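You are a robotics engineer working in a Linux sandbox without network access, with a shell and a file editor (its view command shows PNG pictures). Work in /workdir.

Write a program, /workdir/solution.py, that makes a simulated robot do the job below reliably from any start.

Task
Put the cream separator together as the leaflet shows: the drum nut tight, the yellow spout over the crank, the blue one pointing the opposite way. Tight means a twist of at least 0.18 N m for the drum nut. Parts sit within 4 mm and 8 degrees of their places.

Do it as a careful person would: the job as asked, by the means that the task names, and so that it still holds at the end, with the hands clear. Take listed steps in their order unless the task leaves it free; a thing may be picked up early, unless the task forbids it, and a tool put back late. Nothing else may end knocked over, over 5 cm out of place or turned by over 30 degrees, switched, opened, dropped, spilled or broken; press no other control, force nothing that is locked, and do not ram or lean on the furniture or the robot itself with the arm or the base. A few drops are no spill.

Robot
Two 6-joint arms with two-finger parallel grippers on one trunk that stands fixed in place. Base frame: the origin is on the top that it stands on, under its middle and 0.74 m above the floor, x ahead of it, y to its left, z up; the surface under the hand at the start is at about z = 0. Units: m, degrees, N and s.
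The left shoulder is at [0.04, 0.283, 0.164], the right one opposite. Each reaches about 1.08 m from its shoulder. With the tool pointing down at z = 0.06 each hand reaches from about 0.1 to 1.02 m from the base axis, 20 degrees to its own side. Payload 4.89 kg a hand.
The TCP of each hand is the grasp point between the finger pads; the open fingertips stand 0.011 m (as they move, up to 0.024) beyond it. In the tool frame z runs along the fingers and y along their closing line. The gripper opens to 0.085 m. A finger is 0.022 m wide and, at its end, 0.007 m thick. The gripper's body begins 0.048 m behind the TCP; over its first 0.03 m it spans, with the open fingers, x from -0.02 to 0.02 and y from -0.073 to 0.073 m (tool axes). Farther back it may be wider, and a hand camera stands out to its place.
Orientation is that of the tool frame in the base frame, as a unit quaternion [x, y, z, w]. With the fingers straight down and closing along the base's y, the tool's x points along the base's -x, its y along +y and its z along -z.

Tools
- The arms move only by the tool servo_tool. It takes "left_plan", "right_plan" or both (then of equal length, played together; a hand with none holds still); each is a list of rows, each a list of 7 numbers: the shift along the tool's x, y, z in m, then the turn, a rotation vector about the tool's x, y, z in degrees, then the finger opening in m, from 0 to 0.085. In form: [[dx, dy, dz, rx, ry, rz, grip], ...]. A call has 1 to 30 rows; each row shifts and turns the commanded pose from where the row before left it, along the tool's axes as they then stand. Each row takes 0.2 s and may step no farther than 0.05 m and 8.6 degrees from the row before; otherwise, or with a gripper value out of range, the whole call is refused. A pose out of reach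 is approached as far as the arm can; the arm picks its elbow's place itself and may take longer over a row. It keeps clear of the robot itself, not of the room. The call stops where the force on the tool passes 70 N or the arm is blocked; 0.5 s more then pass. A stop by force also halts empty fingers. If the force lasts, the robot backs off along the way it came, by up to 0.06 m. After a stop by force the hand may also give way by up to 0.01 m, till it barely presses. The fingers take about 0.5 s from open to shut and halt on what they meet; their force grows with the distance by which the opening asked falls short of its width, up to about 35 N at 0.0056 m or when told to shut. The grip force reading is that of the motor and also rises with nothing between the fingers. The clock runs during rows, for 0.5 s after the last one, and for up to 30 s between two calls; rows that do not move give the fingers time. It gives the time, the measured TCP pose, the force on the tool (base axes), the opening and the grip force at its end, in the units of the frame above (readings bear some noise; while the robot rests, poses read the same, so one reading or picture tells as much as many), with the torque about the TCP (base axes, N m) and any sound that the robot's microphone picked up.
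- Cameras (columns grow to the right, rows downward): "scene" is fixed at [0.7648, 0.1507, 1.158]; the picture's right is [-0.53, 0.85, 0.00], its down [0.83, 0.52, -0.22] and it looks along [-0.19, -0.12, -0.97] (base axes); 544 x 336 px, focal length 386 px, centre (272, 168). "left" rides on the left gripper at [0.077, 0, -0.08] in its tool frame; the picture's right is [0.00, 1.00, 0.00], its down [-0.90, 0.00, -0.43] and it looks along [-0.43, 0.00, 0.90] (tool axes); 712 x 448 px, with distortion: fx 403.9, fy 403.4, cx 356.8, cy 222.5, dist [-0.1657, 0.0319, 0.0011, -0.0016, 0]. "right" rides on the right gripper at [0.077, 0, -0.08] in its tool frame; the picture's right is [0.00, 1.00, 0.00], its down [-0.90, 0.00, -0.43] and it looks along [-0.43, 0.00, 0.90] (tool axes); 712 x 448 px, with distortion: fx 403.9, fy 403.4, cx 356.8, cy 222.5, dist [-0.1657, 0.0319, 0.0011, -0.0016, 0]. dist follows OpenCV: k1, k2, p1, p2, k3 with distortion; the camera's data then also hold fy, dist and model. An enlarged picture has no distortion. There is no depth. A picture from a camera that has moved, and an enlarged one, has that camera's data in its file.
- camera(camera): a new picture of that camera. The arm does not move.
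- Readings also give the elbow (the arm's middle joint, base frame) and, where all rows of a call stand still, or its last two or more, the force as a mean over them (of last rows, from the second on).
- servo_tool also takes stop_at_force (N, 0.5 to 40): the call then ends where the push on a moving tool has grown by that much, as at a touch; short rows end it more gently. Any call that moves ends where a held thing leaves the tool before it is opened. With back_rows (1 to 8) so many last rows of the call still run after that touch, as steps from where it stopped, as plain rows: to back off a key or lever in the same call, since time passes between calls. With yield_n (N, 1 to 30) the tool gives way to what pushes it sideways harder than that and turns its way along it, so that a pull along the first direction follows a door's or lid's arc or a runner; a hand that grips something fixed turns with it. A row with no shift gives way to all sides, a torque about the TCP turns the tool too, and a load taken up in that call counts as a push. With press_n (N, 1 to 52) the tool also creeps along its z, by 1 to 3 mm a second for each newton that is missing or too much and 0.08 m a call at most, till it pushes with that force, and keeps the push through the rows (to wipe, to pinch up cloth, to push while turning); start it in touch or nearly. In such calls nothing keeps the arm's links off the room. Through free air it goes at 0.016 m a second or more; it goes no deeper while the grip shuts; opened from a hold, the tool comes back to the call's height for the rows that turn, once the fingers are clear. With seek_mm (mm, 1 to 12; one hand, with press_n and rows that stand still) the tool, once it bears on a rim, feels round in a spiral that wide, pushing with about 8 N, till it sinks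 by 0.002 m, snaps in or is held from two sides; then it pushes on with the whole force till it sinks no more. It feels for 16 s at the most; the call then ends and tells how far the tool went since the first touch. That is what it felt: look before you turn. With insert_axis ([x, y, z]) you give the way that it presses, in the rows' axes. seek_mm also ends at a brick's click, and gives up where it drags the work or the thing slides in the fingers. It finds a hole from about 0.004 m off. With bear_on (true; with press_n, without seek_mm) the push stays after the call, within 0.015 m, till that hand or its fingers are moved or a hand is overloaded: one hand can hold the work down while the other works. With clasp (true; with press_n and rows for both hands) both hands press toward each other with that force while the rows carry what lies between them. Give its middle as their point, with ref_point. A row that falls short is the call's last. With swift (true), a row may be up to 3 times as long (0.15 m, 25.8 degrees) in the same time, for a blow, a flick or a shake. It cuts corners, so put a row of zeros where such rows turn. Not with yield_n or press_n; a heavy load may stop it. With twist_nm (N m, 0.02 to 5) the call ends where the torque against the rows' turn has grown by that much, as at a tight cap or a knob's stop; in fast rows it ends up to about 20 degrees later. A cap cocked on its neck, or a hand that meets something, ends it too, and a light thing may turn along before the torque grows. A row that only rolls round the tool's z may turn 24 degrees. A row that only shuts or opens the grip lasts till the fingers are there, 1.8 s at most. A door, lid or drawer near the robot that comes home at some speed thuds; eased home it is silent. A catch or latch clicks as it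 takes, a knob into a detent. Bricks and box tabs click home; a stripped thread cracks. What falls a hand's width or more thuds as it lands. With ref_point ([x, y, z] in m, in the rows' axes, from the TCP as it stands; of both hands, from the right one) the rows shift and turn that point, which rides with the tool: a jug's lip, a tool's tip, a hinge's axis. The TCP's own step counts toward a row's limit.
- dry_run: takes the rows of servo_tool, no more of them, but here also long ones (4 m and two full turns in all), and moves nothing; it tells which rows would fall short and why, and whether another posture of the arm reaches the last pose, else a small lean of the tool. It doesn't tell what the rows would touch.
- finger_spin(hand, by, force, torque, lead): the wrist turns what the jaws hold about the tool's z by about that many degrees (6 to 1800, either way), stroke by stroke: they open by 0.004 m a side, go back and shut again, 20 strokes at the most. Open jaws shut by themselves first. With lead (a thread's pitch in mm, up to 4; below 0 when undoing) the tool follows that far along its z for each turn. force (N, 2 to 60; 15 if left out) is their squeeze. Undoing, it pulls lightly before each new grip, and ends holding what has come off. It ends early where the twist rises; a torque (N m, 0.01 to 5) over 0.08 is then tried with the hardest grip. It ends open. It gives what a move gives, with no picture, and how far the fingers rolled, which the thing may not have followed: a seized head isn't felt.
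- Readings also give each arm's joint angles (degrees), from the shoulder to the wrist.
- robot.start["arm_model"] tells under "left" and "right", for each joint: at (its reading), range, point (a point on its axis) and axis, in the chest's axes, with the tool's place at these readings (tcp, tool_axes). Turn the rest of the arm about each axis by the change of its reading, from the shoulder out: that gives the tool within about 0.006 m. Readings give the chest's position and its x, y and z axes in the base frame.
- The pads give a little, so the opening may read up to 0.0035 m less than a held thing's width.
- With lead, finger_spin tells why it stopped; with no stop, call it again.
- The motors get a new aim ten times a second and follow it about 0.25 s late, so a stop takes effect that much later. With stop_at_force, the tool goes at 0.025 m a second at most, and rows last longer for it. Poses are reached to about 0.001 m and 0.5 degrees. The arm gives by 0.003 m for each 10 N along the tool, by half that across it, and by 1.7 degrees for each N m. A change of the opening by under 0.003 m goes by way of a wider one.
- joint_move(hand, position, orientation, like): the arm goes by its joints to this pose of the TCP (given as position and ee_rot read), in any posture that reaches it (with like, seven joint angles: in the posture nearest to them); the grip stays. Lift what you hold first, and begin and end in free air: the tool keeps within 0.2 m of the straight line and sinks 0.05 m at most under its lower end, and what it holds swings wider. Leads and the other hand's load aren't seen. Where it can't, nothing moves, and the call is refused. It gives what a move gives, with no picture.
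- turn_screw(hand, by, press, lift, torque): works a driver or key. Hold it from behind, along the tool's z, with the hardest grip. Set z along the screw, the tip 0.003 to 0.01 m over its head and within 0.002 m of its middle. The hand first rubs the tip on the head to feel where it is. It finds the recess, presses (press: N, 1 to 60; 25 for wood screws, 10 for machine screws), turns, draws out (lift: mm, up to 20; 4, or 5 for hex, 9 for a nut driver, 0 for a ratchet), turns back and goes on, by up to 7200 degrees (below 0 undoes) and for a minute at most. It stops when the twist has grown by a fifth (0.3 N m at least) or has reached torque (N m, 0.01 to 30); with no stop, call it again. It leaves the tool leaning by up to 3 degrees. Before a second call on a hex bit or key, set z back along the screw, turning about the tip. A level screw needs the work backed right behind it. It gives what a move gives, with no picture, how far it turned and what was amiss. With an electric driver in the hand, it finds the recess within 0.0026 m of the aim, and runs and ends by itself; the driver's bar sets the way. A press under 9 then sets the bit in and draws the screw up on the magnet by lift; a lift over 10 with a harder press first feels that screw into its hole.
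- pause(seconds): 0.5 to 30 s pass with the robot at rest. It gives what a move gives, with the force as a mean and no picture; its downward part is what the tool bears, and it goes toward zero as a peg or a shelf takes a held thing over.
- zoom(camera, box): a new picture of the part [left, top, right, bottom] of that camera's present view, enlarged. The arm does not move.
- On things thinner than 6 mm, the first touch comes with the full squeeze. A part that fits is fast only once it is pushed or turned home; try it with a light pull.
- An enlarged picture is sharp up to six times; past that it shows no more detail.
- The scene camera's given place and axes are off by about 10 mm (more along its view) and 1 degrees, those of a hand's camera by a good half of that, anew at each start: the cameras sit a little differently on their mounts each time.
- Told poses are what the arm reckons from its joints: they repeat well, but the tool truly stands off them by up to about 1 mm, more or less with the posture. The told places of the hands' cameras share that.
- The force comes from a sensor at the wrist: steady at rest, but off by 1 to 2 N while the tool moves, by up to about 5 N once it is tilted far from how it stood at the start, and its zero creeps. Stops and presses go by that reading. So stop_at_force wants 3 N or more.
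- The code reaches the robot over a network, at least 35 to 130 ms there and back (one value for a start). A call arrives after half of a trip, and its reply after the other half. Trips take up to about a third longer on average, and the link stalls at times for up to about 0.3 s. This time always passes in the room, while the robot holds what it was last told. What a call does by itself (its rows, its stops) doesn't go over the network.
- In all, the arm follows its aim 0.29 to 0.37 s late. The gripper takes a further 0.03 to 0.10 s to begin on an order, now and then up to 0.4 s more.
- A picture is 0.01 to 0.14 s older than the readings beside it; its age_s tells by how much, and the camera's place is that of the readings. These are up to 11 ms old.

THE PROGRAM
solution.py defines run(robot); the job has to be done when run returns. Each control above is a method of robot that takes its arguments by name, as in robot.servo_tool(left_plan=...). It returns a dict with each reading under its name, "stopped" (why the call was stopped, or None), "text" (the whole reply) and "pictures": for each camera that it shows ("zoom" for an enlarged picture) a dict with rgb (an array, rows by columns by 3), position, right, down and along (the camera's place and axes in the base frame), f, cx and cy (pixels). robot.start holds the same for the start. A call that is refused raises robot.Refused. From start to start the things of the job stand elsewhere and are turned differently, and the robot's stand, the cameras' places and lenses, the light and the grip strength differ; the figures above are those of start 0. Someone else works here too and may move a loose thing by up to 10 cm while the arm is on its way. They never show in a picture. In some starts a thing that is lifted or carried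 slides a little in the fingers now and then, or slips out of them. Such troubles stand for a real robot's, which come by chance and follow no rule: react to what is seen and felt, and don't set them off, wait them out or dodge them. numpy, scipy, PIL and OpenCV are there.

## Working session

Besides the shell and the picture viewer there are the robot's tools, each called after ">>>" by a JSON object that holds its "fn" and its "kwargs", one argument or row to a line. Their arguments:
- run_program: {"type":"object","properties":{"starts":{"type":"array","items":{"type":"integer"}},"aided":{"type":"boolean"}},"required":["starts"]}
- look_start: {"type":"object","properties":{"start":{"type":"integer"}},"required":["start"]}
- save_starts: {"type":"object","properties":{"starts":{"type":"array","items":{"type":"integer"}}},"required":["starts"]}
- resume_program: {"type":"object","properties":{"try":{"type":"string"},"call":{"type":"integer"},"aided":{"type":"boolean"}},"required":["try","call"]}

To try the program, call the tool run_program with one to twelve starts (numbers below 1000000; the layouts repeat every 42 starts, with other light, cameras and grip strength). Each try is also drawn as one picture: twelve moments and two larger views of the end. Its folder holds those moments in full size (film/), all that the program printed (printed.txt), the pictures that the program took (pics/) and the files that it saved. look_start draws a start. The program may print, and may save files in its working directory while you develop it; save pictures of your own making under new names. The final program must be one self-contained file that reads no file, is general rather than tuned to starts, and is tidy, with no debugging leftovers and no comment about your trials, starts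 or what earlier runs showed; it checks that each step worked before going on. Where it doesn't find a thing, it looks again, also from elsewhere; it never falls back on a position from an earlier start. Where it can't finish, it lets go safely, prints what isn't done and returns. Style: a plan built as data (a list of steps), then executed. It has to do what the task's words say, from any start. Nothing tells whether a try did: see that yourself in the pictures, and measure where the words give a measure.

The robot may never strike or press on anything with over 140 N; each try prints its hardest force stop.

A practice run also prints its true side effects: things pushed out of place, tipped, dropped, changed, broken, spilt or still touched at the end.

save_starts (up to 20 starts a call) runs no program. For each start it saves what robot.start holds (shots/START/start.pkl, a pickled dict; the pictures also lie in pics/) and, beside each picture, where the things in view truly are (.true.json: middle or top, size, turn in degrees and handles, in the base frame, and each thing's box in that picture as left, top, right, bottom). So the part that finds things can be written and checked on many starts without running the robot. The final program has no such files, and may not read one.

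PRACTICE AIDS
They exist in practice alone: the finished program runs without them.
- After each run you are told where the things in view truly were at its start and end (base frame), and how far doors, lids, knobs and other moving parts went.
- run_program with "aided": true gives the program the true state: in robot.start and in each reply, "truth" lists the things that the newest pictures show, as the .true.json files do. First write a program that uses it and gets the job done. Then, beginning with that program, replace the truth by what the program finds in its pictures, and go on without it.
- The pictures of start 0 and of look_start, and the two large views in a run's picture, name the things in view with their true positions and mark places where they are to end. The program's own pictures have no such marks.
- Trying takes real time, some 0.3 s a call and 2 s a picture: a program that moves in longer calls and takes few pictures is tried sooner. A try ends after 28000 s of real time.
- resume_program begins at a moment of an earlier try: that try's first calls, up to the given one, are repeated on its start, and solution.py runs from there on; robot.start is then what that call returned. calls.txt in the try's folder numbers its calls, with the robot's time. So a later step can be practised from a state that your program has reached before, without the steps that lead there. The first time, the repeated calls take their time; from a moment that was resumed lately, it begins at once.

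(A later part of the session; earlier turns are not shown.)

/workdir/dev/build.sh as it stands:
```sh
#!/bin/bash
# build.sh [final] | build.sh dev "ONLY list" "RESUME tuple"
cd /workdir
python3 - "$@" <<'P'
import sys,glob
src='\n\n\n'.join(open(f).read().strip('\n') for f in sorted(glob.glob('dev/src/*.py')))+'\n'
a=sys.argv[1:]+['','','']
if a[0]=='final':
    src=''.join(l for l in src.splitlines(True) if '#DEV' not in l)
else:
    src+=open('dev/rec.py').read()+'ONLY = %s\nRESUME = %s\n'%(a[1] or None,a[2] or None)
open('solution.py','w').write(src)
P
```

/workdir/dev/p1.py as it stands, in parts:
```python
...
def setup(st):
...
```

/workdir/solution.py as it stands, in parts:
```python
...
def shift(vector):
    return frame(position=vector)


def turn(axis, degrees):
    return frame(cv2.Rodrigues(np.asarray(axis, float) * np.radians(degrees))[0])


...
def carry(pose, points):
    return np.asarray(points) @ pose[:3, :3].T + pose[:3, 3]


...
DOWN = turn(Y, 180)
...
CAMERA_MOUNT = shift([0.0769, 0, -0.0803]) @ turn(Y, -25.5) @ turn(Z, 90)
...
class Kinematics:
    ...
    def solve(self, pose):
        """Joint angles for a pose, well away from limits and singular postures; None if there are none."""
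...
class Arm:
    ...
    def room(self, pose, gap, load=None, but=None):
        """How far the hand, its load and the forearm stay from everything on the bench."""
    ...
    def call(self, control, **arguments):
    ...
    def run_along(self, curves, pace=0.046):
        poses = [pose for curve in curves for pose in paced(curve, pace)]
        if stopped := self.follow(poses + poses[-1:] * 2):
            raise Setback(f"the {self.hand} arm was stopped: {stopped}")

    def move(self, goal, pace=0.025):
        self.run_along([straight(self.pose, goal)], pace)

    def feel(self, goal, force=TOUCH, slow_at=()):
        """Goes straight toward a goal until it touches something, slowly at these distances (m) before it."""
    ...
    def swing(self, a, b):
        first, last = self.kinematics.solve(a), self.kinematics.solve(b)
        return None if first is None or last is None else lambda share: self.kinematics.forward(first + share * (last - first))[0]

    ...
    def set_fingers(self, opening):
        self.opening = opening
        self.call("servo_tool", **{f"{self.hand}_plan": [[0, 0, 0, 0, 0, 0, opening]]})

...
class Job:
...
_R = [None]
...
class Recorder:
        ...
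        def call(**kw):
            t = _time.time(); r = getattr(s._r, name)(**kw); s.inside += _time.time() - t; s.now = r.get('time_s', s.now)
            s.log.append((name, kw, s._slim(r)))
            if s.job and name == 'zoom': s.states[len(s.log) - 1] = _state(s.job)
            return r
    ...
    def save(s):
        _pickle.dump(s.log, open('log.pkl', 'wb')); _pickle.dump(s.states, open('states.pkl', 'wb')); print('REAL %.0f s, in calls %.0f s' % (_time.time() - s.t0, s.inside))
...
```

```bash
cd /workdir; ls runs/010_start4 runs/010_start4/film; grep -v TEXT runs/010_start4/notes.txt | cut -c1-220; echo; grep TEXT runs/010_start4/notes.txt | cut -c1-200 | sort -k3 | uniq -c -f2 | head -30; python3 tab.py
```

```text
runs/010_start4:
calls.txt
film
film.png
log.pkl
notes.txt
pics
printed.txt
solution.py
states.pkl

runs/010_start4/film:
00_0s.png
01_22s.png
02_34s.png
03_87s.png
04_113s.png
05_129s.png
06_176s.png
07_197s.png
08_240s.png
09_289s.png
10_322s.png
11_369s.png
 13  22s calibrated right 0.8 stand [480.4  16.6  14. ] t0.0 y-0.0
 26  46s calibrated left 0.81 stand [480.2  16.7  14. ] t0.0 y0.0
 26  46s stand stand [480.4  16.7  13.9] t0.1 y-23.0 board board [565.2  -0.6  -0.2] t0.0 y-0.7 leaflet leaflet [351.2 -48.    0. ] t0.0 y0.0
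 26  46s found bowl [385.6 347.3  10.1] t12.1 y3.3 0.81
 26  46s found blue spout [ 463.6 -170.1   13.9] t0.4 y-90.3 0.74
 26  46s found yellow spout [ 562.4 -336.3   13.7] t0.2 y89.5 0.76
 26  46s found chamber [ 648.9 -161.5   13.5] t0.4 y0.0 0.66
 26  46s found hood [535.6 174.5  14.2] t0.3 y0.0 0.7
 26  46s found drum base [719.8  72.9  13.9] t0.2 y0.0 0.5
 26  46s found disc 1 [642.1 293.8  19.6] t0.9 y0.0 0.67
 26  46s found disc 2 [643.7 374.8  16.4] t1.0 y-0.0 0.67
 26  46s found disc 3 [641.3 133.6  18.9] t0.1 y0.0 0.65
 26  46s found disc 4 [641.8 213.7  19.2] t0.6 y0.0 0.63
 26  46s found float [ 683.4 -458.2   -0.1] t0.5 y0.0 0.61
 26  46s found crank None 0.25
 26  46s found nut [ 461.2 -353.1   14.3] t0.5 y0.0 0.53
 26  46s ==== STEP blue spout
 26  46s move blue spout True right 0.86 lean 0
 29  85s glance blue spout 0.72 d[-0.2  0.4 -0.1] r[ 0.7 -0.1  0.1]
 32  91s glance blue spout 0.64 d[-0.1 -0.3  0.3] r[-1.1  0.3 -0.4]
 34  94s gripped blue spout 22.0
 38 105s load blue spout [0.59] d[-0.   0.1 -0.4] r[-0.3  0.4  0.1]
 38 105s tower stand [0.79 0.62] d[-0.   0.2 -0.1] r[-0.  -0.  -0.1]
 40 113s push blue spout True short -0.7 [0.7, -0.6, 0.7]
 43 117s tower stand [0. 0.] d[ 0.  -0.   0.2] r[0.  0.  0.1]
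 43 117s seated blue spout 0.7 d[ 0.1 -0.4 -1.2] r[-0.1  0.9 -0. ]
 43 117s ==== STEP crank
 57 140s move crank True right 2.24 lean 90
 59 166s glance crank 0.54 d[-0.1 -0.4  0.9] r[1.  0.1 0.4]
 62 172s glance crank 0.45 d[ 0.1 -0.1 -0.3] r[ 0.1 -0.2 -0. ]
 64 174s gripped crank 18.4
 69 188s ==== STEP yellow spout
 69 188s move yellow spout True right 0.28 lean 0
 72 198s glance yellow spout 0.64 d[0.  0.2 0.3] r[-0.5 -0.   0.1]
 75 203s glance yellow spout 0.54 d[-0.2 -0.2  0.3] r[-0.2  0.4  0.1]
 76 204s gripped yellow spout 22.0
 79 212s load yellow spout [0.59] d[-0.1 -0.4  0.4] r[-0.1 -1.   0.1]
 79 212s tower blue spout [0.63 0.37] d[-0.3 -0.2 -0.3] r[ 0. -0.  0.]
 81 218s push yellow spout True short -0.2 [0.0, -0.2, 0.0]
 84 222s tower blue spout [0.51 0.2 ] d[ 0.2 -0.2  0.1] r[ 0.  -0.   0.1]
 84 222s seated yellow spout 0.7 d[-0.  -0.2 -0.8] r[ 0.2  0.1 -0.5]
 84 222s ==== STEP chamber
 84 222s move chamber True right 0.08 lean 0
 86 226s glance chamber 0.77 d[-0.  -0.7  0.6] r[-0.3 -0.2 -0. ]
 89 232s glance chamber 0.71 d[-0.1  0.1  0. ] r[-0.  0.  0.]
 90 234s gripped chamber 46.0
 93 240s load chamber [0.65] d[ 0.  -0.6  0. ] r[ 0.2 -0.  -0. ]
 93 240s tower yellow spout [0.43 0.07] d[-0.1  0.4  0. ] r[-0.1  0.  -0.3]
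 95 246s push chamber False short -1.0 [-0.2, -0.7, 3.1]
 98 250s tower yellow spout [0.43 0.12] d[0.1 0.4 0.1] r[-0.  -0.   0.2]
 98 250s seated chamber 0.7 d[ 0.5  0.3 -0.9] r[-0.1 -0.  -0.2]
 98 250s ==== STEP float
 98 250s move float True right 0.17 lean 0
100 256s glance float 0.72 d[-0.5  0.   0.4] r[-0.3 -0.2  0. ]
103 261s glance float 0.68 d[-0.1 -0.   0.2] r[ 0.1  0.  -0. ]
104 263s gripped float 13.6
107 271s load float [0.53] d[-0.3  0.1  0.1] r[-0.1 -0.1  0. ]
107 271s tower chamber [0.66 0.8 ] d[-0.1 -0.  -0.1] r[-0.  0. -0.]
109 276s push float False short 0.1 [-0.4, -0.1, 0.0]
112 280s tower chamber [0.69 0.82] d[-0.   0.1 -0.1] r[0. 0. 0.]
112 280s seated float 0.5 d[ 0.  -0.  -0.5] r[-0.1  0.  -0. ]
112 280s ==== STEP bowl
112 280s move bowl True left 0.03 lean 0
115 289s glance bowl 0.73 d[ 0.6 -1.   1.1] r[-0.3  0.2 -0.1]
118 294s glance bowl 0.63 d[ 0.1 -0.1  0.4] r[-0.1 -0.1 -0. ]
120 297s gripped bowl 3.2
123 304s load bowl [0.45 0.56] d[-3.3  1.3  0.1] r[-0.3  0.4  0.1]
123 304s tower chamber [0.55 0.19] d[ 0.2 -0.5  0.1] r[0.  0.  0.4]
125 305s load bowl [0.56] d[ 0.2  0.4 -0.2] r[-0.3  0.1  0. ]
125 305s tower chamber [0.52 0.17] d[-0.2  0.   0.1] r[0.  0.  0.1]
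127 310s push bowl True short 1.3 [-0.6, 0.5, -1.6]
130 314s tower chamber [0.23 0.02] d[0.  0.2 0. ] r[-0. -0. -0.]
130 314s seated bowl 0.72 d[ 0.6  0.3 -0.2] r[0.1 0.1 0. ]
130 314s ==== STEP crank
130 314s move crank True right 5.09 lean 50
133 327s glance crank 0.58 d[-0.2 -1.3 -0.5] r[-0.8 -1.3 -0.3]
136 332s glance crank 0.48 d[ 0.4  0.7 -0.1] r[ 0.4 -0.3  0. ]
138 334s gripped crank 18.4
143 349s load crank [0.47 0.47] d[-0.6 -0.2  0.3] r[ 0.5 -0.5  0.8]
143 349s tower shaft [0. 0.] d[-1.7  1.   0.4] r[-0.  0. -0.]
145 353s push crank True short 18.6 [4.5, 0.7, -6.2]
147 355s load crank [0.54] d[-0.1  0.1  0. ] r[-0.  -0.1 -0.1]
147 355s tower shaft [0. 0.] d[-1.   0.8  0.2] r[-0.  0. -0.]
149 360s push crank True short 3.3 [4.7, 1.5, -5.6]
151 362s load crank [0.33 0.49] d[-1.5  0.3 -1.7] r[-1.4 -1.7  0.7]
151 362s tower shaft [0. 0.] d[-0.3  0.1 -0.1] r[-0.  0. -0.]
153 367s push crank True short 3.6 [4.9, 0.6, -6.6]

      1 141 347s TEXT the right upper arm leant on something, up to 8 N
0 st(0.49,-0.06,z14,89) base(0.69,0.37,z0,-64) hood(0.50,0.13,z14,92) blue(0.43,-0.26,z14,-91) yel(0.57,-0.35,z14,-88) ch(0.65,-0.18,z14,-96) fl(0.66,-0.46,z14,0) bowl(0.46,0.35,z14,-68) crank(0.64,-0.06,z14,89) nut(0.55,-0.48,z0,-4) board(0.54,-0.06,z0,89) leaf(0.21,-0.14,z0,98)
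1 st(0.43,-0.03,z14,-90) base(0.48,0.10,z14,156) hood(0.38,0.14,z14,-26) blue(0.42,-0.26,z14,-90) yel(0.52,-0.35,z14,90) ch(0.66,-0.20,z14,10) fl(0.63,-0.46,z14,-72) bowl(0.41,0.31,z14,180) crank(0.63,-0.06,z14,90) nut(0.60,-0.38,z14,63) board(0.52,-0.05,z0,90) leaf(0.21,-0.14,z0,91)
2 st(0.48,0.01,z14,91) base(0.50,0.13,z14,89) hood(0.39,0.16,z14,-44) blue(0.42,-0.19,z14,-89) yel(0.53,-0.29,z14,91) ch(0.67,-0.12,z14,-5) fl(0.68,-0.23,z14,33) bowl(0.47,0.34,z14,165) crank(0.63,0.01,z14,91) nut(0.69,-0.36,z14,24) board(0.52,0.01,z0,91) leaf(0.21,-0.11,z0,95)
3 st(0.54,0.05,z14,89) base(0.56,0.18,z14,102) hood(0.74,0.34,z14,-68) blue(0.47,-0.15,z14,-91) yel(0.57,-0.25,z14,89) ch(0.72,-0.10,z14,-14) fl(0.73,-0.35,z14,66) bowl(0.48,0.47,z-12,119) crank(0.68,0.05,z14,89) nut(0.76,0.01,z0,-22) board(0.58,0.05,z0,89) leaf(0.24,0.08,z0,102)
4 st(0.48,0.02,z14,-23) base(0.72,0.07,z14,-175) hood(0.54,0.17,z14,-86) blue(0.46,-0.20,z14,-90) yel(0.56,-0.30,z14,90) ch(0.65,-0.16,z14,90) fl(0.68,-0.46,z0,-55) bowl(0.38,0.35,z-5,85) crank(0.67,-0.00,z14,90) nut(0.46,-0.35,z14,-162) board(0.56,-0.00,z0,90) leaf(0.26,-0.04,z0,89)
5 st(0.48,0.08,z14,-9) base(0.56,0.50,z0,92) hood(0.66,0.23,z14,2) blue(0.42,-0.15,z14,-90) yel(0.52,-0.25,z14,90) ch(0.58,-0.09,z14,-84) fl(0.70,-0.34,z-5,132) bowl(0.36,0.39,z14,-168) crank(0.63,0.05,z14,90) nut(0.68,-0.24,z14,174) board(0.52,0.05,z0,90) leaf(0.20,0.04,z0,98)
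6 st(0.48,-0.05,z14,90) base(0.50,0.08,z14,146) hood(0.37,0.12,z14,3) blue(0.42,-0.25,z14,-90) yel(0.52,-0.35,z14,90) ch(0.61,-0.21,z14,90) fl(0.41,-0.39,z14,-44) bowl(0.39,0.30,z14,-4) crank(0.63,-0.05,z14,90) nut(0.70,-0.32,z-2,104) board(0.52,-0.05,z0,90)
7 st(0.49,-0.02,z14,90) base(0.68,0.25,z14,-160) hood(0.69,0.11,z14,-178) blue(0.43,-0.23,z14,-90) yel(0.53,-0.33,z14,90) ch(0.62,-0.18,z14,90) fl(0.57,-0.49,z0,-56) bowl(0.35,0.29,z-9,-72) crank(0.64,-0.03,z14,90) nut(0.71,-0.10,z0,-170) board(0.53,-0.02,z0,90) leaf(0.21,-0.14,z0,89)
8 st(0.44,-0.05,z14,-2) base(0.51,0.09,z14,57) hood(0.52,0.35,z0,-179) blue(0.42,-0.30,z14,-90) yel(0.52,-0.40,z14,90) ch(0.63,-0.22,z14,-76) fl(0.43,-0.47,z14,-70) bowl(0.39,0.25,z14,172) crank(0.63,-0.10,z14,90) nut(0.61,-0.54,z0,-111) board(0.52,-0.10,z0,90) leaf(0.18,-0.11,z0,96)
9 st(0.53,-0.01,z14,89) base(0.74,0.26,z14,150) hood(0.50,0.15,z14,-155) blue(0.47,-0.21,z14,-91) yel(0.56,-0.31,z14,89) ch(0.65,-0.17,z14,89) fl(0.74,-0.28,z-4,155) bowl(0.40,0.36,z-10,105) crank(0.68,-0.01,z14,89) nut(0.74,-0.34,z-3,109) board(0.57,-0.01,z0,89) leaf(0.24,-0.09,z0,87)
10 st(0.48,-0.06,z14,-5) base(0.72,0.19,z14,31) hood(0.53,0.21,z14,109) blue(0.46,-0.29,z14,-91) yel(0.56,-0.39,z14,89) ch(0.64,-0.25,z14,89) fl(0.70,-0.38,z14,168) bowl(0.48,0.34,z-5,92) crank(0.67,-0.09,z14,89) nut(0.70,-0.45,z14,-46) board(0.56,-0.09,z0,89) leaf(0.25,-0.05,z0,93)
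11 st(0.48,0.01,z14,92) base(0.67,0.23,z14,-42) hood(0.39,0.17,z14,92) blue(0.43,-0.19,z14,-88) yel(0.53,-0.29,z14,92) ch(0.63,-0.10,z14,-83) fl(0.62,-0.37,z14,-95) bowl(0.41,0.32,z14,4) crank(0.62,0.02,z14,92) nut(0.60,-0.45,z0,-35) board(0.52,0.01,z0,92) leaf(0.21,-0.03,z0,90)
12 st(0.54,0.01,z14,90) base(0.43,0.25,z14,108) hood(0.42,0.12,z14,-87) blue(0.47,-0.19,z14,-90) yel(0.58,-0.29,z14,90) ch(0.66,-0.15,z14,90) fl(0.67,-0.45,z0,-56) bowl(0.51,0.37,z14,-92) crank(0.68,0.01,z14,90) nut(0.74,-0.30,z14,87) board(0.57,0.01,z0,90)
13 st(0.47,-0.09,z14,6) base(0.73,0.03,z14,15) hood(0.54,0.11,z14,-135) blue(0.48,-0.29,z14,-89) yel(0.57,-0.45,z14,-179) ch(0.66,-0.24,z14,91) fl(0.72,-0.50,z-3,-100) bowl(0.49,0.35,z-7,-73) crank(0.68,-0.08,z14,91) nut(0.71,-0.41,z14,18) board(0.57,-0.08,z0,91)
14 st(0.50,-0.04,z14,-106) base(0.55,0.34,z14,-73) hood(0.43,0.15,z14,-178) blue(0.47,-0.23,z14,-91) yel(0.56,-0.33,z14,89) ch(0.71,-0.15,z14,166) fl(0.69,-0.36,z14,134) bowl(0.40,0.34,z-9,-168) crank(0.68,-0.03,z14,89) nut(0.63,-0.45,z0,146) board(0.57,-0.03,z0,89) leaf(0.23,-0.04,z0,81)
15 st(0.53,0.01,z14,89) base(0.74,0.39,z14,-63) hood(0.46,0.16,z14,-144) blue(0.47,-0.19,z14,-91) yel(0.57,-0.29,z14,89) ch(0.66,-0.15,z14,89) fl(0.72,-0.28,z14,141) bowl(0.49,0.29,z14,-5) crank(0.68,0.01,z14,89) nut(0.70,-0.40,z14,-177) board(0.57,0.01,z0,89) leaf(0.24,-0.04,z0,83)
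16 st(0.54,-0.08,z14,89) base(0.55,0.10,z14,174) hood(0.47,0.13,z14,82) blue(0.48,-0.28,z14,-91) yel(0.58,-0.51,z14,-77) ch(0.69,-0.22,z14,84) fl(0.59,-0.32,z14,127) bowl(0.48,0.28,z14,-163) crank(0.68,-0.08,z14,89) nut(0.74,-0.41,z14,90) board(0.58,-0.08,z0,89) leaf(0.23,-0.16,z0,89)
17 st(0.53,0.05,z14,90) base(0.56,0.17,z14,-88) hood(0.45,0.21,z14,90) blue(0.47,-0.15,z14,-90) yel(0.57,-0.25,z14,90) ch(0.66,-0.11,z14,90) fl(0.75,-0.35,z-2,-174) bowl(0.48,0.47,z-12,-153) crank(0.68,0.05,z14,90) nut(0.67,-0.41,z0,105) board(0.57,0.05,z0,90) leaf(0.25,-0.01,z0,82)
18 st(0.54,-0.06,z14,90) base(0.73,0.07,z14,96) hood(0.42,0.01,z14,-84) blue(0.48,-0.27,z14,-90) yel(0.58,-0.36,z14,90) ch(0.67,-0.22,z14,90) fl(0.69,-0.49,z-4,-14) bowl(0.45,0.30,z14,-170) crank(0.69,-0.06,z14,90) nut(0.76,-0.19,z0,48) board(0.58,-0.06,z0,90) leaf(0.27,-0.06,z0,88)
19 st(0.48,-0.01,z14,99) base(0.50,0.13,z14,89) hood(0.41,0.13,z14,89) blue(0.42,-0.24,z14,-91) yel(0.59,-0.31,z14,95) ch(0.65,-0.14,z14,88) fl(0.54,-0.17,z14,-79) bowl(0.40,0.28,z14,13) crank(0.64,-0.04,z14,89) nut(0.70,-0.45,z-4,-58) board(0.53,-0.04,z0,89) leaf(0.20,-0.13,z0,96)
42 st(0.49,-0.06,z14,89) base(0.69,0.37,z0,-64) hood(0.50,0.13,z14,92) blue(0.43,-0.26,z14,-91) yel(0.57,-0.35,z14,-88) ch(0.65,-0.18,z14,-96) fl(0.66,-0.46,z14,0) bowl(0.46,0.35,z14,-68) crank(0.64,-0.06,z14,89) nut(0.55,-0.48,z0,-4) board(0.54,-0.06,z0,89) leaf(0.21,-0.14,z0,98)
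43 st(0.43,-0.03,z14,-90) base(0.48,0.10,z14,156) hood(0.38,0.14,z14,-26) blue(0.42,-0.26,z14,-90) yel(0.52,-0.35,z14,90) ch(0.66,-0.20,z14,10) fl(0.63,-0.46,z14,-72) bowl(0.41,0.31,z14,180) crank(0.63,-0.06,z14,90) nut(0.60,-0.38,z14,63) board(0.52,-0.05,z0,90) leaf(0.21,-0.14,z0,91)
44 st(0.48,0.01,z14,91) base(0.50,0.13,z14,89) hood(0.39,0.16,z14,-44) blue(0.42,-0.19,z14,-89) yel(0.53,-0.29,z14,91) ch(0.67,-0.12,z14,-5) fl(0.68,-0.23,z14,33) bowl(0.47,0.34,z14,165) crank(0.63,0.01,z14,91) nut(0.69,-0.36,z14,24) board(0.52,0.01,z0,91) leaf(0.21,-0.11,z0,95)
{'separator stand': {((0.139, 0.136, 0.113), 0)}, 'drum base': {((0.058, 0.058, 0.081), 0)}, 'cone disc': {((0.048, 0.048, 0.018), 0)}, 'drum hood': {((0.058, 0.058, 0.044), 0)}, 'skim milk spout': {((0.182, 0.112, 0.038), 0)}, 'cream spout': {((0.182, 0.112, 0.038), 0)}, 'float chamber': {((0.112, 0.112, 0.056), 0)}, 'milk float': {((0.038, 0.038, 0.028), 0), ((0.038, 0.038, 0.028), 34), ((0.038, 0.038, 0.028), 33), ((0.038, 0.038, 0.028), 39), ((0.038, 0.038, 0.028), 32)}, 'separator milk bowl': {((0.14, 0.14, 0.064), 14), ((0.14, 0.14, 0.064), 13), ((0.14, 0.14, 0.064), 16), ((0.14, 0.14, 0.064), 0), ((0.14, 0.14, 0.064), 12), ((0.14, 0.14, 0.064), 15)}, 'separator crank': {((0.057, 0.019, 0.062), 90)}, 'drum nut': {((0.028, 0.028, 0.014), 42), ((0.028, 0.028, 0.014), 34), ((0.028, 0.028, 0.014), 0), ((0.028, 0.028, 0.014), 40)}, 'separator board': {((0.82, 0.33, 0.038), 0)}, 'cream separator leaflet': {((0.42, 0.193, 0.265), 0)}}
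0 [0.5171, 0.2166, 0.4175] [0.5177, -0.2154, 0.3828] [0.0, 0.0, 0.164] [0.7648 0.1507 1.158 ] 403.9 (448, 712, 3) [-0.1657  0.0319  0.0011 -0.0016  0.    ]
1 [0.513, 0.2271, 0.3648] [0.504, -0.2457, 0.3187] [0.0, -0.0, 0.164] [0.9216 0.1332 1.1155] 403.9 (448, 712, 3) [-0.1657  0.0319  0.0011 -0.0016  0.    ]
2 [0.5066, 0.2398, 0.3127] [0.5393, -0.1549, 0.3396] [-0.0001, -0.0001, 0.1639] [ 1.2337 -0.4658  0.6827] 403.9 (448, 712, 3) [-0.1657  0.0319  0.0011 -0.0016  0.    ]
3 [0.4864, 0.2799, 0.3639] [0.465, -0.0941, 0.3916] [0.0001, 0.0001, 0.1641] [0.9724 0.1858 1.1498] 403.9 (448, 712, 3) [-0.1657  0.0319  0.0011 -0.0016  0.    ]
4 [0.507, 0.2405, 0.391] [0.5344, -0.1716, 0.322] [0.0, -0.0001, 0.1639] [0.8636 0.1421 1.1644] 403.9 (448, 712, 3) [-0.1657  0.0319  0.0011 -0.0016  0.    ]
5 [0.3892, 0.2713, 0.3539] [0.5385, -0.1558, 0.34] [0.0001, -0.0001, 0.164] [0.7714 0.2533 1.1476] 403.9 (448, 712, 3) [-0.1657  0.0319  0.0011 -0.0016  0.    ]
6 [0.5055, 0.2431, 0.3902] [0.5056, -0.244, 0.3896] [0.0, 0.0001, 0.1642] [ 0.8053 -0.0226  1.1321] 403.9 (448, 712, 3) [-0.1657  0.0319  0.0011 -0.0016  0.    ]
7 [0.529, 0.1874, 0.3523] [0.4548, -0.1368, 0.4009] [-0.0, 0.0, 0.164] [ 0.8263 -0.0754  1.2045] 403.9 (448, 712, 3) [-0.1657  0.0319  0.0011 -0.0016  0.    ]
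8 [0.5945, 0.3202, 0.3404] [0.4501, -0.1513, 0.4181] [0.0002, -0.0, 0.1642] [ 0.9146 -0.1926  1.0972] 403.9 (448, 712, 3) [-0.1657  0.0319  0.0011 -0.0016  0.    ]
9 [0.5253, 0.1974, 0.3931] [0.515, -0.2234, 0.3627] [-0.0001, -0.0002, 0.1641] [0.859  0.1658 1.1464] 403.9 (448, 712, 3) [-0.1657  0.0319  0.0011 -0.0016  0.    ]
10 [0.4571, 0.1275, 0.3877] [0.5787, -0.2881, 0.376] [-0.0001, -0.0, 0.164] [ 0.8239 -0.0964  1.1499] 403.9 (448, 712, 3) [-0.1657  0.0319  0.0011 -0.0016  0.    ]
11 [0.4987, 0.2569, 0.3599] [0.5414, -0.1474, 0.3529] [-0.0002, 0.0001, 0.1639] [ 0.9997 -0.7027  0.7487] 403.9 (448, 712, 3) [-0.1657  0.0319  0.0011 -0.0016  0.    ]
12 [0.5436, 0.271, 0.3595] [0.5107, -0.231, 0.393] [0.0, -0.0, 0.164] [ 0.9354 -0.1375  1.1009] 403.9 (448, 712, 3) [-0.1657  0.0319  0.0011 -0.0016  0.    ]
13 [0.5205, 0.2098, 0.3698] [0.5391, -0.2758, 0.4094] [-0.0001, 0.0, 0.164] [ 0.8659 -0.3415  1.1305] 403.9 (448, 712, 3) [-0.1657  0.0319  0.0011 -0.0016  0.    ]
14 [0.5336, 0.2778, 0.4014] [0.509, -0.2355, 0.3756] [0.0001, -0.0001, 0.164] [ 0.8234 -0.0341  1.1884] 403.9 (448, 712, 3) [-0.1657  0.0319  0.0011 -0.0016  0.    ]
15 [0.5043, 0.2456, 0.4075] [0.533, -0.1769, 0.3651] [-0.0, 0.0, 0.1639] [0.8511 0.0866 1.0981] 403.9 (448, 712, 3) [-0.1657  0.0319  0.0011 -0.0016  0.    ]
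16 [0.5584, 0.264, 0.335] [0.5159, -0.2196, 0.3893] [-0.0001, 0.0001, 0.1641] [ 0.8608 -0.928   0.7753] 403.9 (448, 712, 3) [-0.1657  0.0319  0.0011 -0.0016  0.    ]
17 [0.4818, 0.2875, 0.3954] [0.4669, -0.0851, 0.3634] [0.0001, -0.0001, 0.1639] [1.017  0.5096 1.0148] 403.9 (448, 712, 3) [-0.1657  0.0319  0.0011 -0.0016  0.    ]
18 [0.546, 0.1289, 0.324] [0.5095, -0.2353, 0.3797] [0.0, 0.0001, 0.1641] [ 0.9114 -0.0237  1.154 ] 403.9 (448, 712, 3) [-0.1657  0.0319  0.0011 -0.0016  0.    ]
19 [0.5589, 0.2926, 0.4118] [0.5293, -0.1862, 0.3497] [0.0001, 0.0001, 0.164] [ 0.8495 -0.2613  1.1102] 403.9 (448, 712, 3) [-0.1657  0.0319  0.0011 -0.0016  0.    ]
```

View /workdir/start0/pics/000_scene.png

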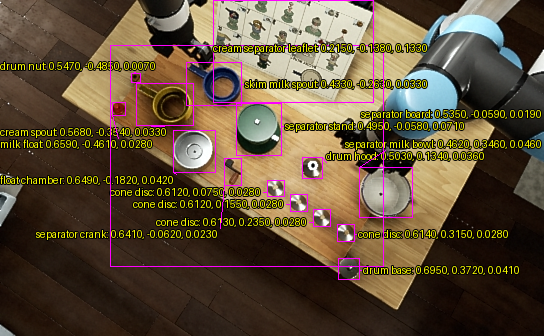

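View /workdir/runs/010_start4/film.png

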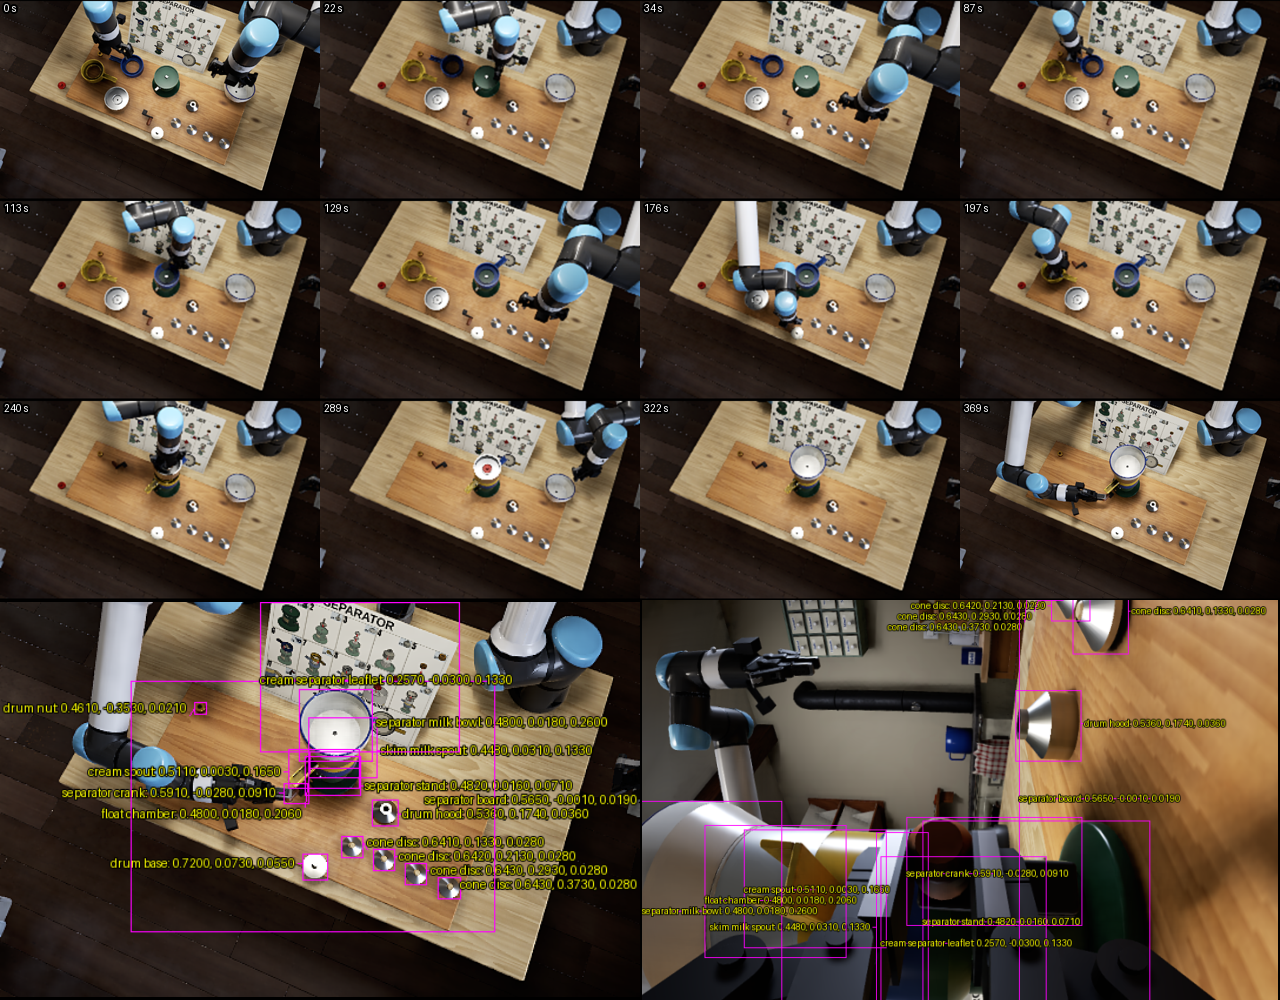

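View /workdir/runs/010_start9/film.png

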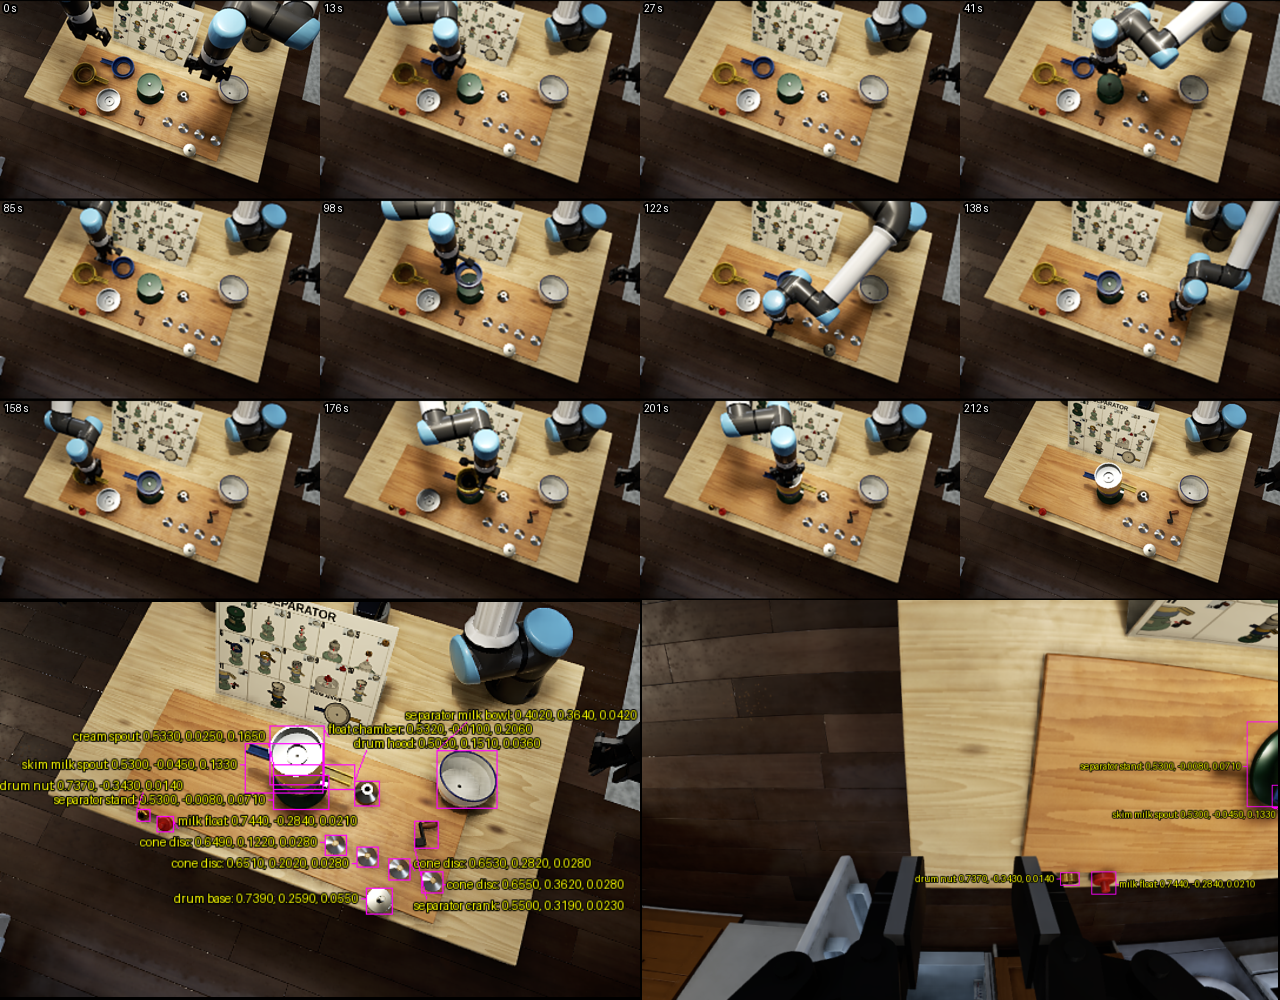

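```bash
cd /workdir; grep -n "" runs/010_start9/notes.txt | tail -22 | cut -c1-220; cat dev/ld.py dev/p1.py
```

```text
39: 69 173s push yellow spout True short -0.2 [1.2, -0.6, -0.3]
40: 72 176s tower blue spout [0.13 0.32] d[-0.4  0.1  0. ] r[ 0.  0. -0.]
41: 72 176s seated yellow spout 0.66 d[ 0.1 -0.5 -0.4] r[ 0.1  0.3 -0. ]
42: 72 176s ==== STEP chamber
43: 72 176s move chamber True right 0.24 lean 0
44: 74 182s glance chamber 0.76 d[-0.8 -0.3  1.3] r[-0.2  0.1 -0. ]
45: 77 187s glance chamber 0.68 d[-0.1 -0.1  0. ] r[0.1 0.1 0. ]
46: 78 189s gripped chamber 45.9
47: 81 195s load chamber [0.65] d[ 0.3 -0.5  0. ] r[0.2 0.2 0. ]
48: 81 195s tower yellow spout [0.56 0.16] d[ 0.1 -0.3 -0. ] r[ 0.1 -0.1  0.1]
49: 83 201s push chamber False short -0.8 [0.0, -0.2, 2.8]
50: 86 204s tower yellow spout [0.52 0.2 ] d[ 0.3 -0.   0.1] r[ 0.2  0.  -0.1]
51: 86 204s seated chamber 0.74 d[ 0.2 -0.1 -0.8] r[-0.1  0.1  0.1]
52: 86 204s ==== STEP float
53: 86 204s move float True right 2.44 lean 10
54: 87 208s call servo_tool stopped in row 12 (right hand): the arm was blocked (upper arm on something outside); the commanded pose is now the measured one [-0.8, 0.3, -1.1]
55: 87 208s TEXT the right upper arm leant on something, up to 77 N
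56: 87 208s TEXT hardest press of base, trunk or arm so far: 75 N
57: 87 208s TEXT stops so far: 1
58: 88 212s TEXT the right upper arm leant on something, up to 51 N
59: 88 212s TEXT hardest press of base, trunk or arm so far: 75 N
60: 88 212s TEXT stops so far: 1
# loads the sources into this namespace + dev helpers
import glob,pickle,sys,time
exec(compile('\n'.join(open(f).read() for f in sorted(glob.glob('/workdir/dev/src/*.py'))),'ALL','exec'))
open('/tmp/ALL.py','w').write('\n'.join(open(f).read() for f in sorted(glob.glob('/workdir/dev/src/*.py'))))
np.set_printoptions(precision=2,suppress=True,linewidth=200)
def load_views(run,cams=None):
    L=pickle.load(open(f'/workdir/runs/{run}/log.pkl','rb')); cams=cams or {h:Camera() for h in HANDS}; last={}; V=[]; T={}
    for i,(n,k,r) in enumerate(L):
        if 'left_position' in r: last=r
        if n=='zoom' and k['camera'] in HANDS:
            p=dict(r['pictures']['zoom']); p['rgb']=cv2.imdecode(p['png'],1); h=k['camera']
            v=View(p,cams[h],last[h+'_position'],last[h+'_finger_gap']); v.hand=h; v.call=i; v.truth=r.get('truth'); V.append(v)
        for t in r.get('truth') or []:
            T.setdefault(t['name']+(' %.2f'%t['centre'][1] if t['name']=='cone disc' else ''),t)
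    return V,cams,T,L
def overlay(v,things,others=(),gam=.6,scale=1):
    im=((v.rgb[:,:,::-1]/255.)**gam*255).astype(np.uint8)
    if scale!=1: im=cv2.resize(im,None,fx=scale,fy=scale)
    for t in things:
        _,px,_,_=v.sight(t,[*things,*others])
        for u in (px+.5)*scale-.5: cv2.circle(im,(int(round(u[0]*8)),int(round(u[1]*8))),7,(255,0,255) if 'stand' in t.name else (0,255,0),-1,cv2.LINE_AA,3)
    return im
def sheet(ims,cols,out='/tmp/a.png',scale=1.):
    h,w=ims[0].shape[:2]; ims=[cv2.resize(i,(int(w*scale),int(h*scale)),interpolation=cv2.INTER_AREA) for i in ims]
    while len(ims)%cols: ims.append(ims[0]*0)
    cv2.imwrite(out,np.vstack([np.hstack(ims[i:i+cols]) for i in range(0,len(ims),cols)]))
def desc(T): return '%s tilt %.1f yaw %.1f'%((T[:3,3]*1000).round(1),tilt_of(T),np.degrees(np.arctan2(T[1,0],T[0,0])))
def note(*a): pass
# offline planner test on the true layouts
exec(open('/workdir/dev/ld.py').read())
import json
names={'drum base':'drum base','cone disc':'disc','drum hood':'hood','skim milk spout':'blue spout','cream spout':'yellow spout','float chamber':'chamber','milk float':'float','separator milk bowl':'bowl','separator crank':'crank','drum nut':'nut'}
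class Fake:
    def __init__(s,st): s.start=pickle.load(open(f'/workdir/shots/{st}/start.pkl','rb'))
def truth(st):
    T={}
    for f in glob.glob(f'/workdir/shots/{st}/pics/*.true.json')+glob.glob(f'/workdir/shots/{st+42}/pics/*.true.json'):
        d=json.load(open(f)); d=d if isinstance(d,list) else d['things']
        for t in d: T.setdefault(t['name']+(' %.2f'%t['centre'][1] if t['name']=='cone disc' else ''),t)
    return T
def setup(st):
    job=Job(Fake(st)); T=truth(st); b=job.bench
    P=lambda t,z,y=0: shift([*t['centre'][:2],z])@turn(Z,t['yaw']+y)
    b.board.pose=P(T['separator board'],0,-90)
    lf=T.get('cream separator leaflet') or dict(centre=[b.board.pose[0,3]-.33,0],yaw=90)
    b.leaflet.pose=P(lf,0,-90)@shift([.0965,0,0])
    job.stand.pose=P(T['separator stand'],.014); b.tower=[job.stand]+[Thing(k,SHAPES[k],job.stand.pose) for k in('spindle','shaft')]
    n=0
    for t in T.values():
        if t['name'] not in names: continue
        nm=names[t['name']]
        if nm=='disc': n+=1; nm='disc %d'%n
        if nm not in job.parts: continue
        p=job.parts[nm]; c=np.array(t['centre']); R=turn(Z,t['yaw'])
        if nm=='crank': R=R@turn(X,90)
        elif t['tilt']>3:
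            g=[x for x in b.rests(p,c,UPRIGHT) if tilt_of(x.pose)>3]
            g=min(g,key=lambda x:abs(tilt_of(x.pose)-t['tilt'])+np.linalg.norm(x.middle-c)*300); p.pose=g.pose; continue
        R[:3,3]=c-carry(R,p.shape.middle); p.pose=R
        if p.kind=='disc': b.fixtures.append(Thing('peg',PEG,shift([*c[:2],.014])))
    return job
if __name__=='__main__':
  for st in map(int,sys.argv[1:]):
    job=setup(st); o=''; t0=time.time()
    for step in PLAN:
        if step.on=='board':
            p=job.parts['crank']; m=next_move(job.arms,job.bench,p,job.handy_places(p),())
            if m.arm: o+=' EARLY:%s%.1f b%.0f %s'%(m.arm.hand[0],m.cost,m.arm.brush(m.arm.kinematics.solve(m.source@m.grip))*1000,m.goal[:2,3]); p.pose=m.goal
            else: o+=' EARLY NONE'
            continue
        p=job.parts[step.part]
        for k in range(5):
            m=next_move(job.arms,job.bench,p,job.seats(step),stages_for(p),step.most_lean,[])
            if not m.arm: o+=' %s:NONE'%p.name; p.pose=job.seat(step); break
            q=m.arm.kinematics.solve(m.goal@m.grip); q0=m.arm.kinematics.solve(m.source@m.grip)
            if m.cost>3 or not m.final or p.kind=='crank': o+=' %s%s:%s%.1f l%.0f b%.0f/%.0f'%('' if m.final else '>',p.name.split()[0],m.arm.hand[0],m.cost,angle_between(m.grip[:3,2],-Z),m.arm.brush(q0)*1000,m.arm.brush(q)*1000)
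            p.pose=m.goal
            if m.final:
                if p.kind=='crank': o+=' up%.0f dir%s close%s %s'%(m.goal[2,0],m.grip[:3,2].round(1),m.grip[:3,1].round(1),q.round())
                p.pose=m.goal@shift([0,0,-step.release*MM]); break
        job.bench.loose.remove(p); job.bench.tower.append(p)
    print(st,'yaw %.0f'%np.degrees(np.arctan2(*job.stand.pose[1::-1,0])),o,'%.0fs'%(time.time()-t0),flush=True)
```

```bash
cd /workdir; cat > dev/x1.py <<'E'
# leaflet experiment (aided)
def run(robot):
    rec = _R[0] = Recorder(robot)
    try:
        job = Job(rec); b = job.bench
        T = {t['name']: t for t in robot.start['truth']}
        lf = T['cream separator leaflet']; print(lf)
        b.leaflet.pose = shift([*lf['centre'][:2], 0]) @ turn(Z, lf['yaw'] - 90) @ shift([.0965, 0, 0])
        b.board.pose = shift([*T['separator board']['centre'][:2], 0])
        side = 1 if lf['centre'][1] < 0 else -1
        arm = job.arms[0 if side > 0 else 1]
        def go(goal):
            legs = [arm.swing(arm.pose, goal)]
            print('q', arm.kinematics.solve(goal)); arm.run_along(legs)
        # look from the side
        L = b.leaflet.pose
        for p in (L @ shift([-0.14, side * 0.27, 0.33]) @ turn(X, -side * 15) @ turn(Z, side * 90) @ DOWN,):
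            go(p); rec.camera(camera=arm.hand)
        grip = L @ turn(Y, -36) @ shift([-0.0015, side * 0.13, 0.328 - 0.008]) @ turn(Z, -side * 90) @ DOWN
        go(grip @ shift(-0.07 * Z)); rec.camera(camera=arm.hand)
        print(arm.feel(grip)); rec.camera(camera=arm.hand)
        arm.set_fingers(0.0); F = lambda: (round(arm.gap * 1000, 1), arm.readings[arm.hand + '_contact_force'], arm.readings[arm.hand + '_wrist_torque'])
        print(F()); arm.call('pause', seconds=.5); print(F())
        for k in range(4):
            arm.move(shift([0, side * 0.025, 0]) @ arm.pose, pace=0.01); print(F())
        rec.camera(camera=arm.hand); rec.camera(camera='scene')
        arm.set_fingers(0.06); print(F())
        arm.move(arm.pose @ shift(-0.07 * Z)); rec.camera(camera=arm.hand)
    except Exception: print(_tb.format_exc()[-900:])
    finally: rec.save()
E
dev/build.sh dev; cat dev/x1.py >> solution.py
python3 - <<'E'
exec(open('/workdir/dev/p1.py').read().split("if __name__")[0])
for st in (16,3):
    job=setup(st); b=job.bench; L=b.leaflet.pose; side=1 if L[1,3]<0 else -1; arm=job.arms[0 if side>0 else 1]
    for p in (L @ shift([-0.14, side * 0.27, 0.33]) @ turn(X, -side * 15) @ turn(Z, side * 90) @ DOWN, L @ shift([-0.14, side * 0.27, 0.33]) @ turn(X, -side * 15) @ turn(Z, -side * 90) @ DOWN): print(st,arm.kinematics.solve(p), carry(p,CAMERA_MOUNT[:3,3]), (p@CAMERA_MOUNT)[:3,2])
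    for s in (1,-1):
        grip = L @ turn(Y, -36) @ shift([-0.0015, side * 0.13, 0.328 - 0.008]) @ turn(Z, s*side * 90) @ DOWN
        print(s,arm.kinematics.solve(grip),arm.kinematics.solve(shift([0,side*.1,0])@grip),grip[:3,3],carry(grip,CAMERA_MOUNT[:3,3]))
    print(job.arms[0].kinematics.base)
E
```

```text
16 [ 32.68 -34.6  119.33  92.75  77.28 122.58] [0.19 0.06 0.43] [ 0.    0.18 -0.98]
16 [ 32.68 -34.6  119.33  92.75  77.28 -57.42] [0.2  0.21 0.39] [-0.01 -0.65 -0.76]
1 [ 80.17  -4.43 116.54 119.88 125.26 166.69] [ 77.18 -19.96 128.84 118.73 124.8  163.09] [ 0.14 -0.03  0.26] [ 0.09 -0.1   0.32]
-1 [ 80.17  -4.43 116.54 119.88 125.26 -13.31] [ 77.18 -19.96 128.84 118.73 124.8  -16.91] [ 0.14 -0.03  0.26] [0.1  0.05 0.32]
[0.06 0.42 0.16]
3 [  9.12 -36.49 117.78  80.51  75.02  87.02] [ 0.25 -0.14  0.43] [ 0.04 -0.18 -0.98]
3 [  9.12 -36.49 117.78  80.51  75.02 -92.98] [ 0.28 -0.28  0.39] [-0.14  0.64 -0.76]
1 [ 69.25 -21.97 133.04 132.53 119.63 141.51] [ 58.91 -43.2  142.67 125.87 115.42 130.85] [ 0.18 -0.06  0.26] [0.12 0.   0.32]
-1 [ 69.25 -21.97 133.04 132.53 119.63 -38.49] [ 58.91 -43.2  142.67 125.87 115.42 -49.15] [ 0.18 -0.06  0.26] [ 0.15 -0.15  0.32]
[0.06 0.42 0.16]
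```

```bash
cd /workdir; sed -i 's|for p in (L @ shift(\[-0.14, side \* 0.27, 0.33\]) @ turn(X, -side \* 15) @ turn(Z, side \* 90) @ DOWN,):|for p in (L @ shift([-0.10, side * 0.30, 0.33]) @ turn(X, -side * 10) @ turn(Z, -side * 90) @ DOWN,):|' dev/x1.py; dev/build.sh dev; cat dev/x1.py >> solution.py; grep -n "for p in (L" solution.py
python3 - <<'E'
exec(open('/workdir/dev/p1.py').read().split("if __name__")[0])
for st in (16,3):
    job=setup(st); b=job.bench; L=b.leaflet.pose; side=1 if L[1,3]<0 else -1; arm=job.arms[0 if side>0 else 1]
    p=L @ shift([-0.10, side * 0.30, 0.33]) @ turn(X, -side * 10) @ turn(Z, -side * 90) @ DOWN
    print(st,arm.kinematics.solve(p), carry(p,CAMERA_MOUNT[:3,3]), (p@CAMERA_MOUNT)[:3,2])
    grip = L @ turn(Y, -36) @ shift([-0.0015, side * 0.13, 0.328 - 0.008]) @ turn(Z, -side * 90) @ DOWN
    c=arm.swing(p,grip@shift(-.07*Z)); print([round(arm.room(c(s),.085),3) for s in np.linspace(0,1,8)])
    c=arm.swing(arm.pose,p); print([round(arm.room(c(s),.085),3) for s in np.linspace(0,1,8)])
E
```

```text
1481:        for p in (L @ shift([-0.10, side * 0.30, 0.33]) @ turn(X, -side * 10) @ turn(Z, -side * 90) @ DOWN,):
16 [ 26.55 -32.07 116.71  89.    80.99 -64.1 ] [0.24 0.23 0.4 ] [-0.01 -0.58 -0.81]
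[np.float64(0.317), np.float64(0.31), np.float64(0.303), np.float64(0.043), np.float64(0.024), np.float64(0.021), np.float64(0.035), np.float64(0.066)]
[np.float64(0.31), np.float64(0.317), np.float64(0.32), np.float64(0.322), np.float64(0.321), np.float64(0.321), np.float64(0.324), np.float64(0.317)]
3 [  7.58 -30.89 114.9   83.22  80.03 -94.49] [ 0.32 -0.3   0.4 ] [-0.12  0.57 -0.81]
[np.float64(0.308), np.float64(0.303), np.float64(0.051), np.float64(0.026), np.float64(0.015), np.float64(0.02), np.float64(0.039), np.float64(0.066)]
[np.float64(0.367), np.float64(0.365), np.float64(0.36), np.float64(0.352), np.float64(0.342), np.float64(0.331), np.float64(0.32), np.float64(0.308)]
```

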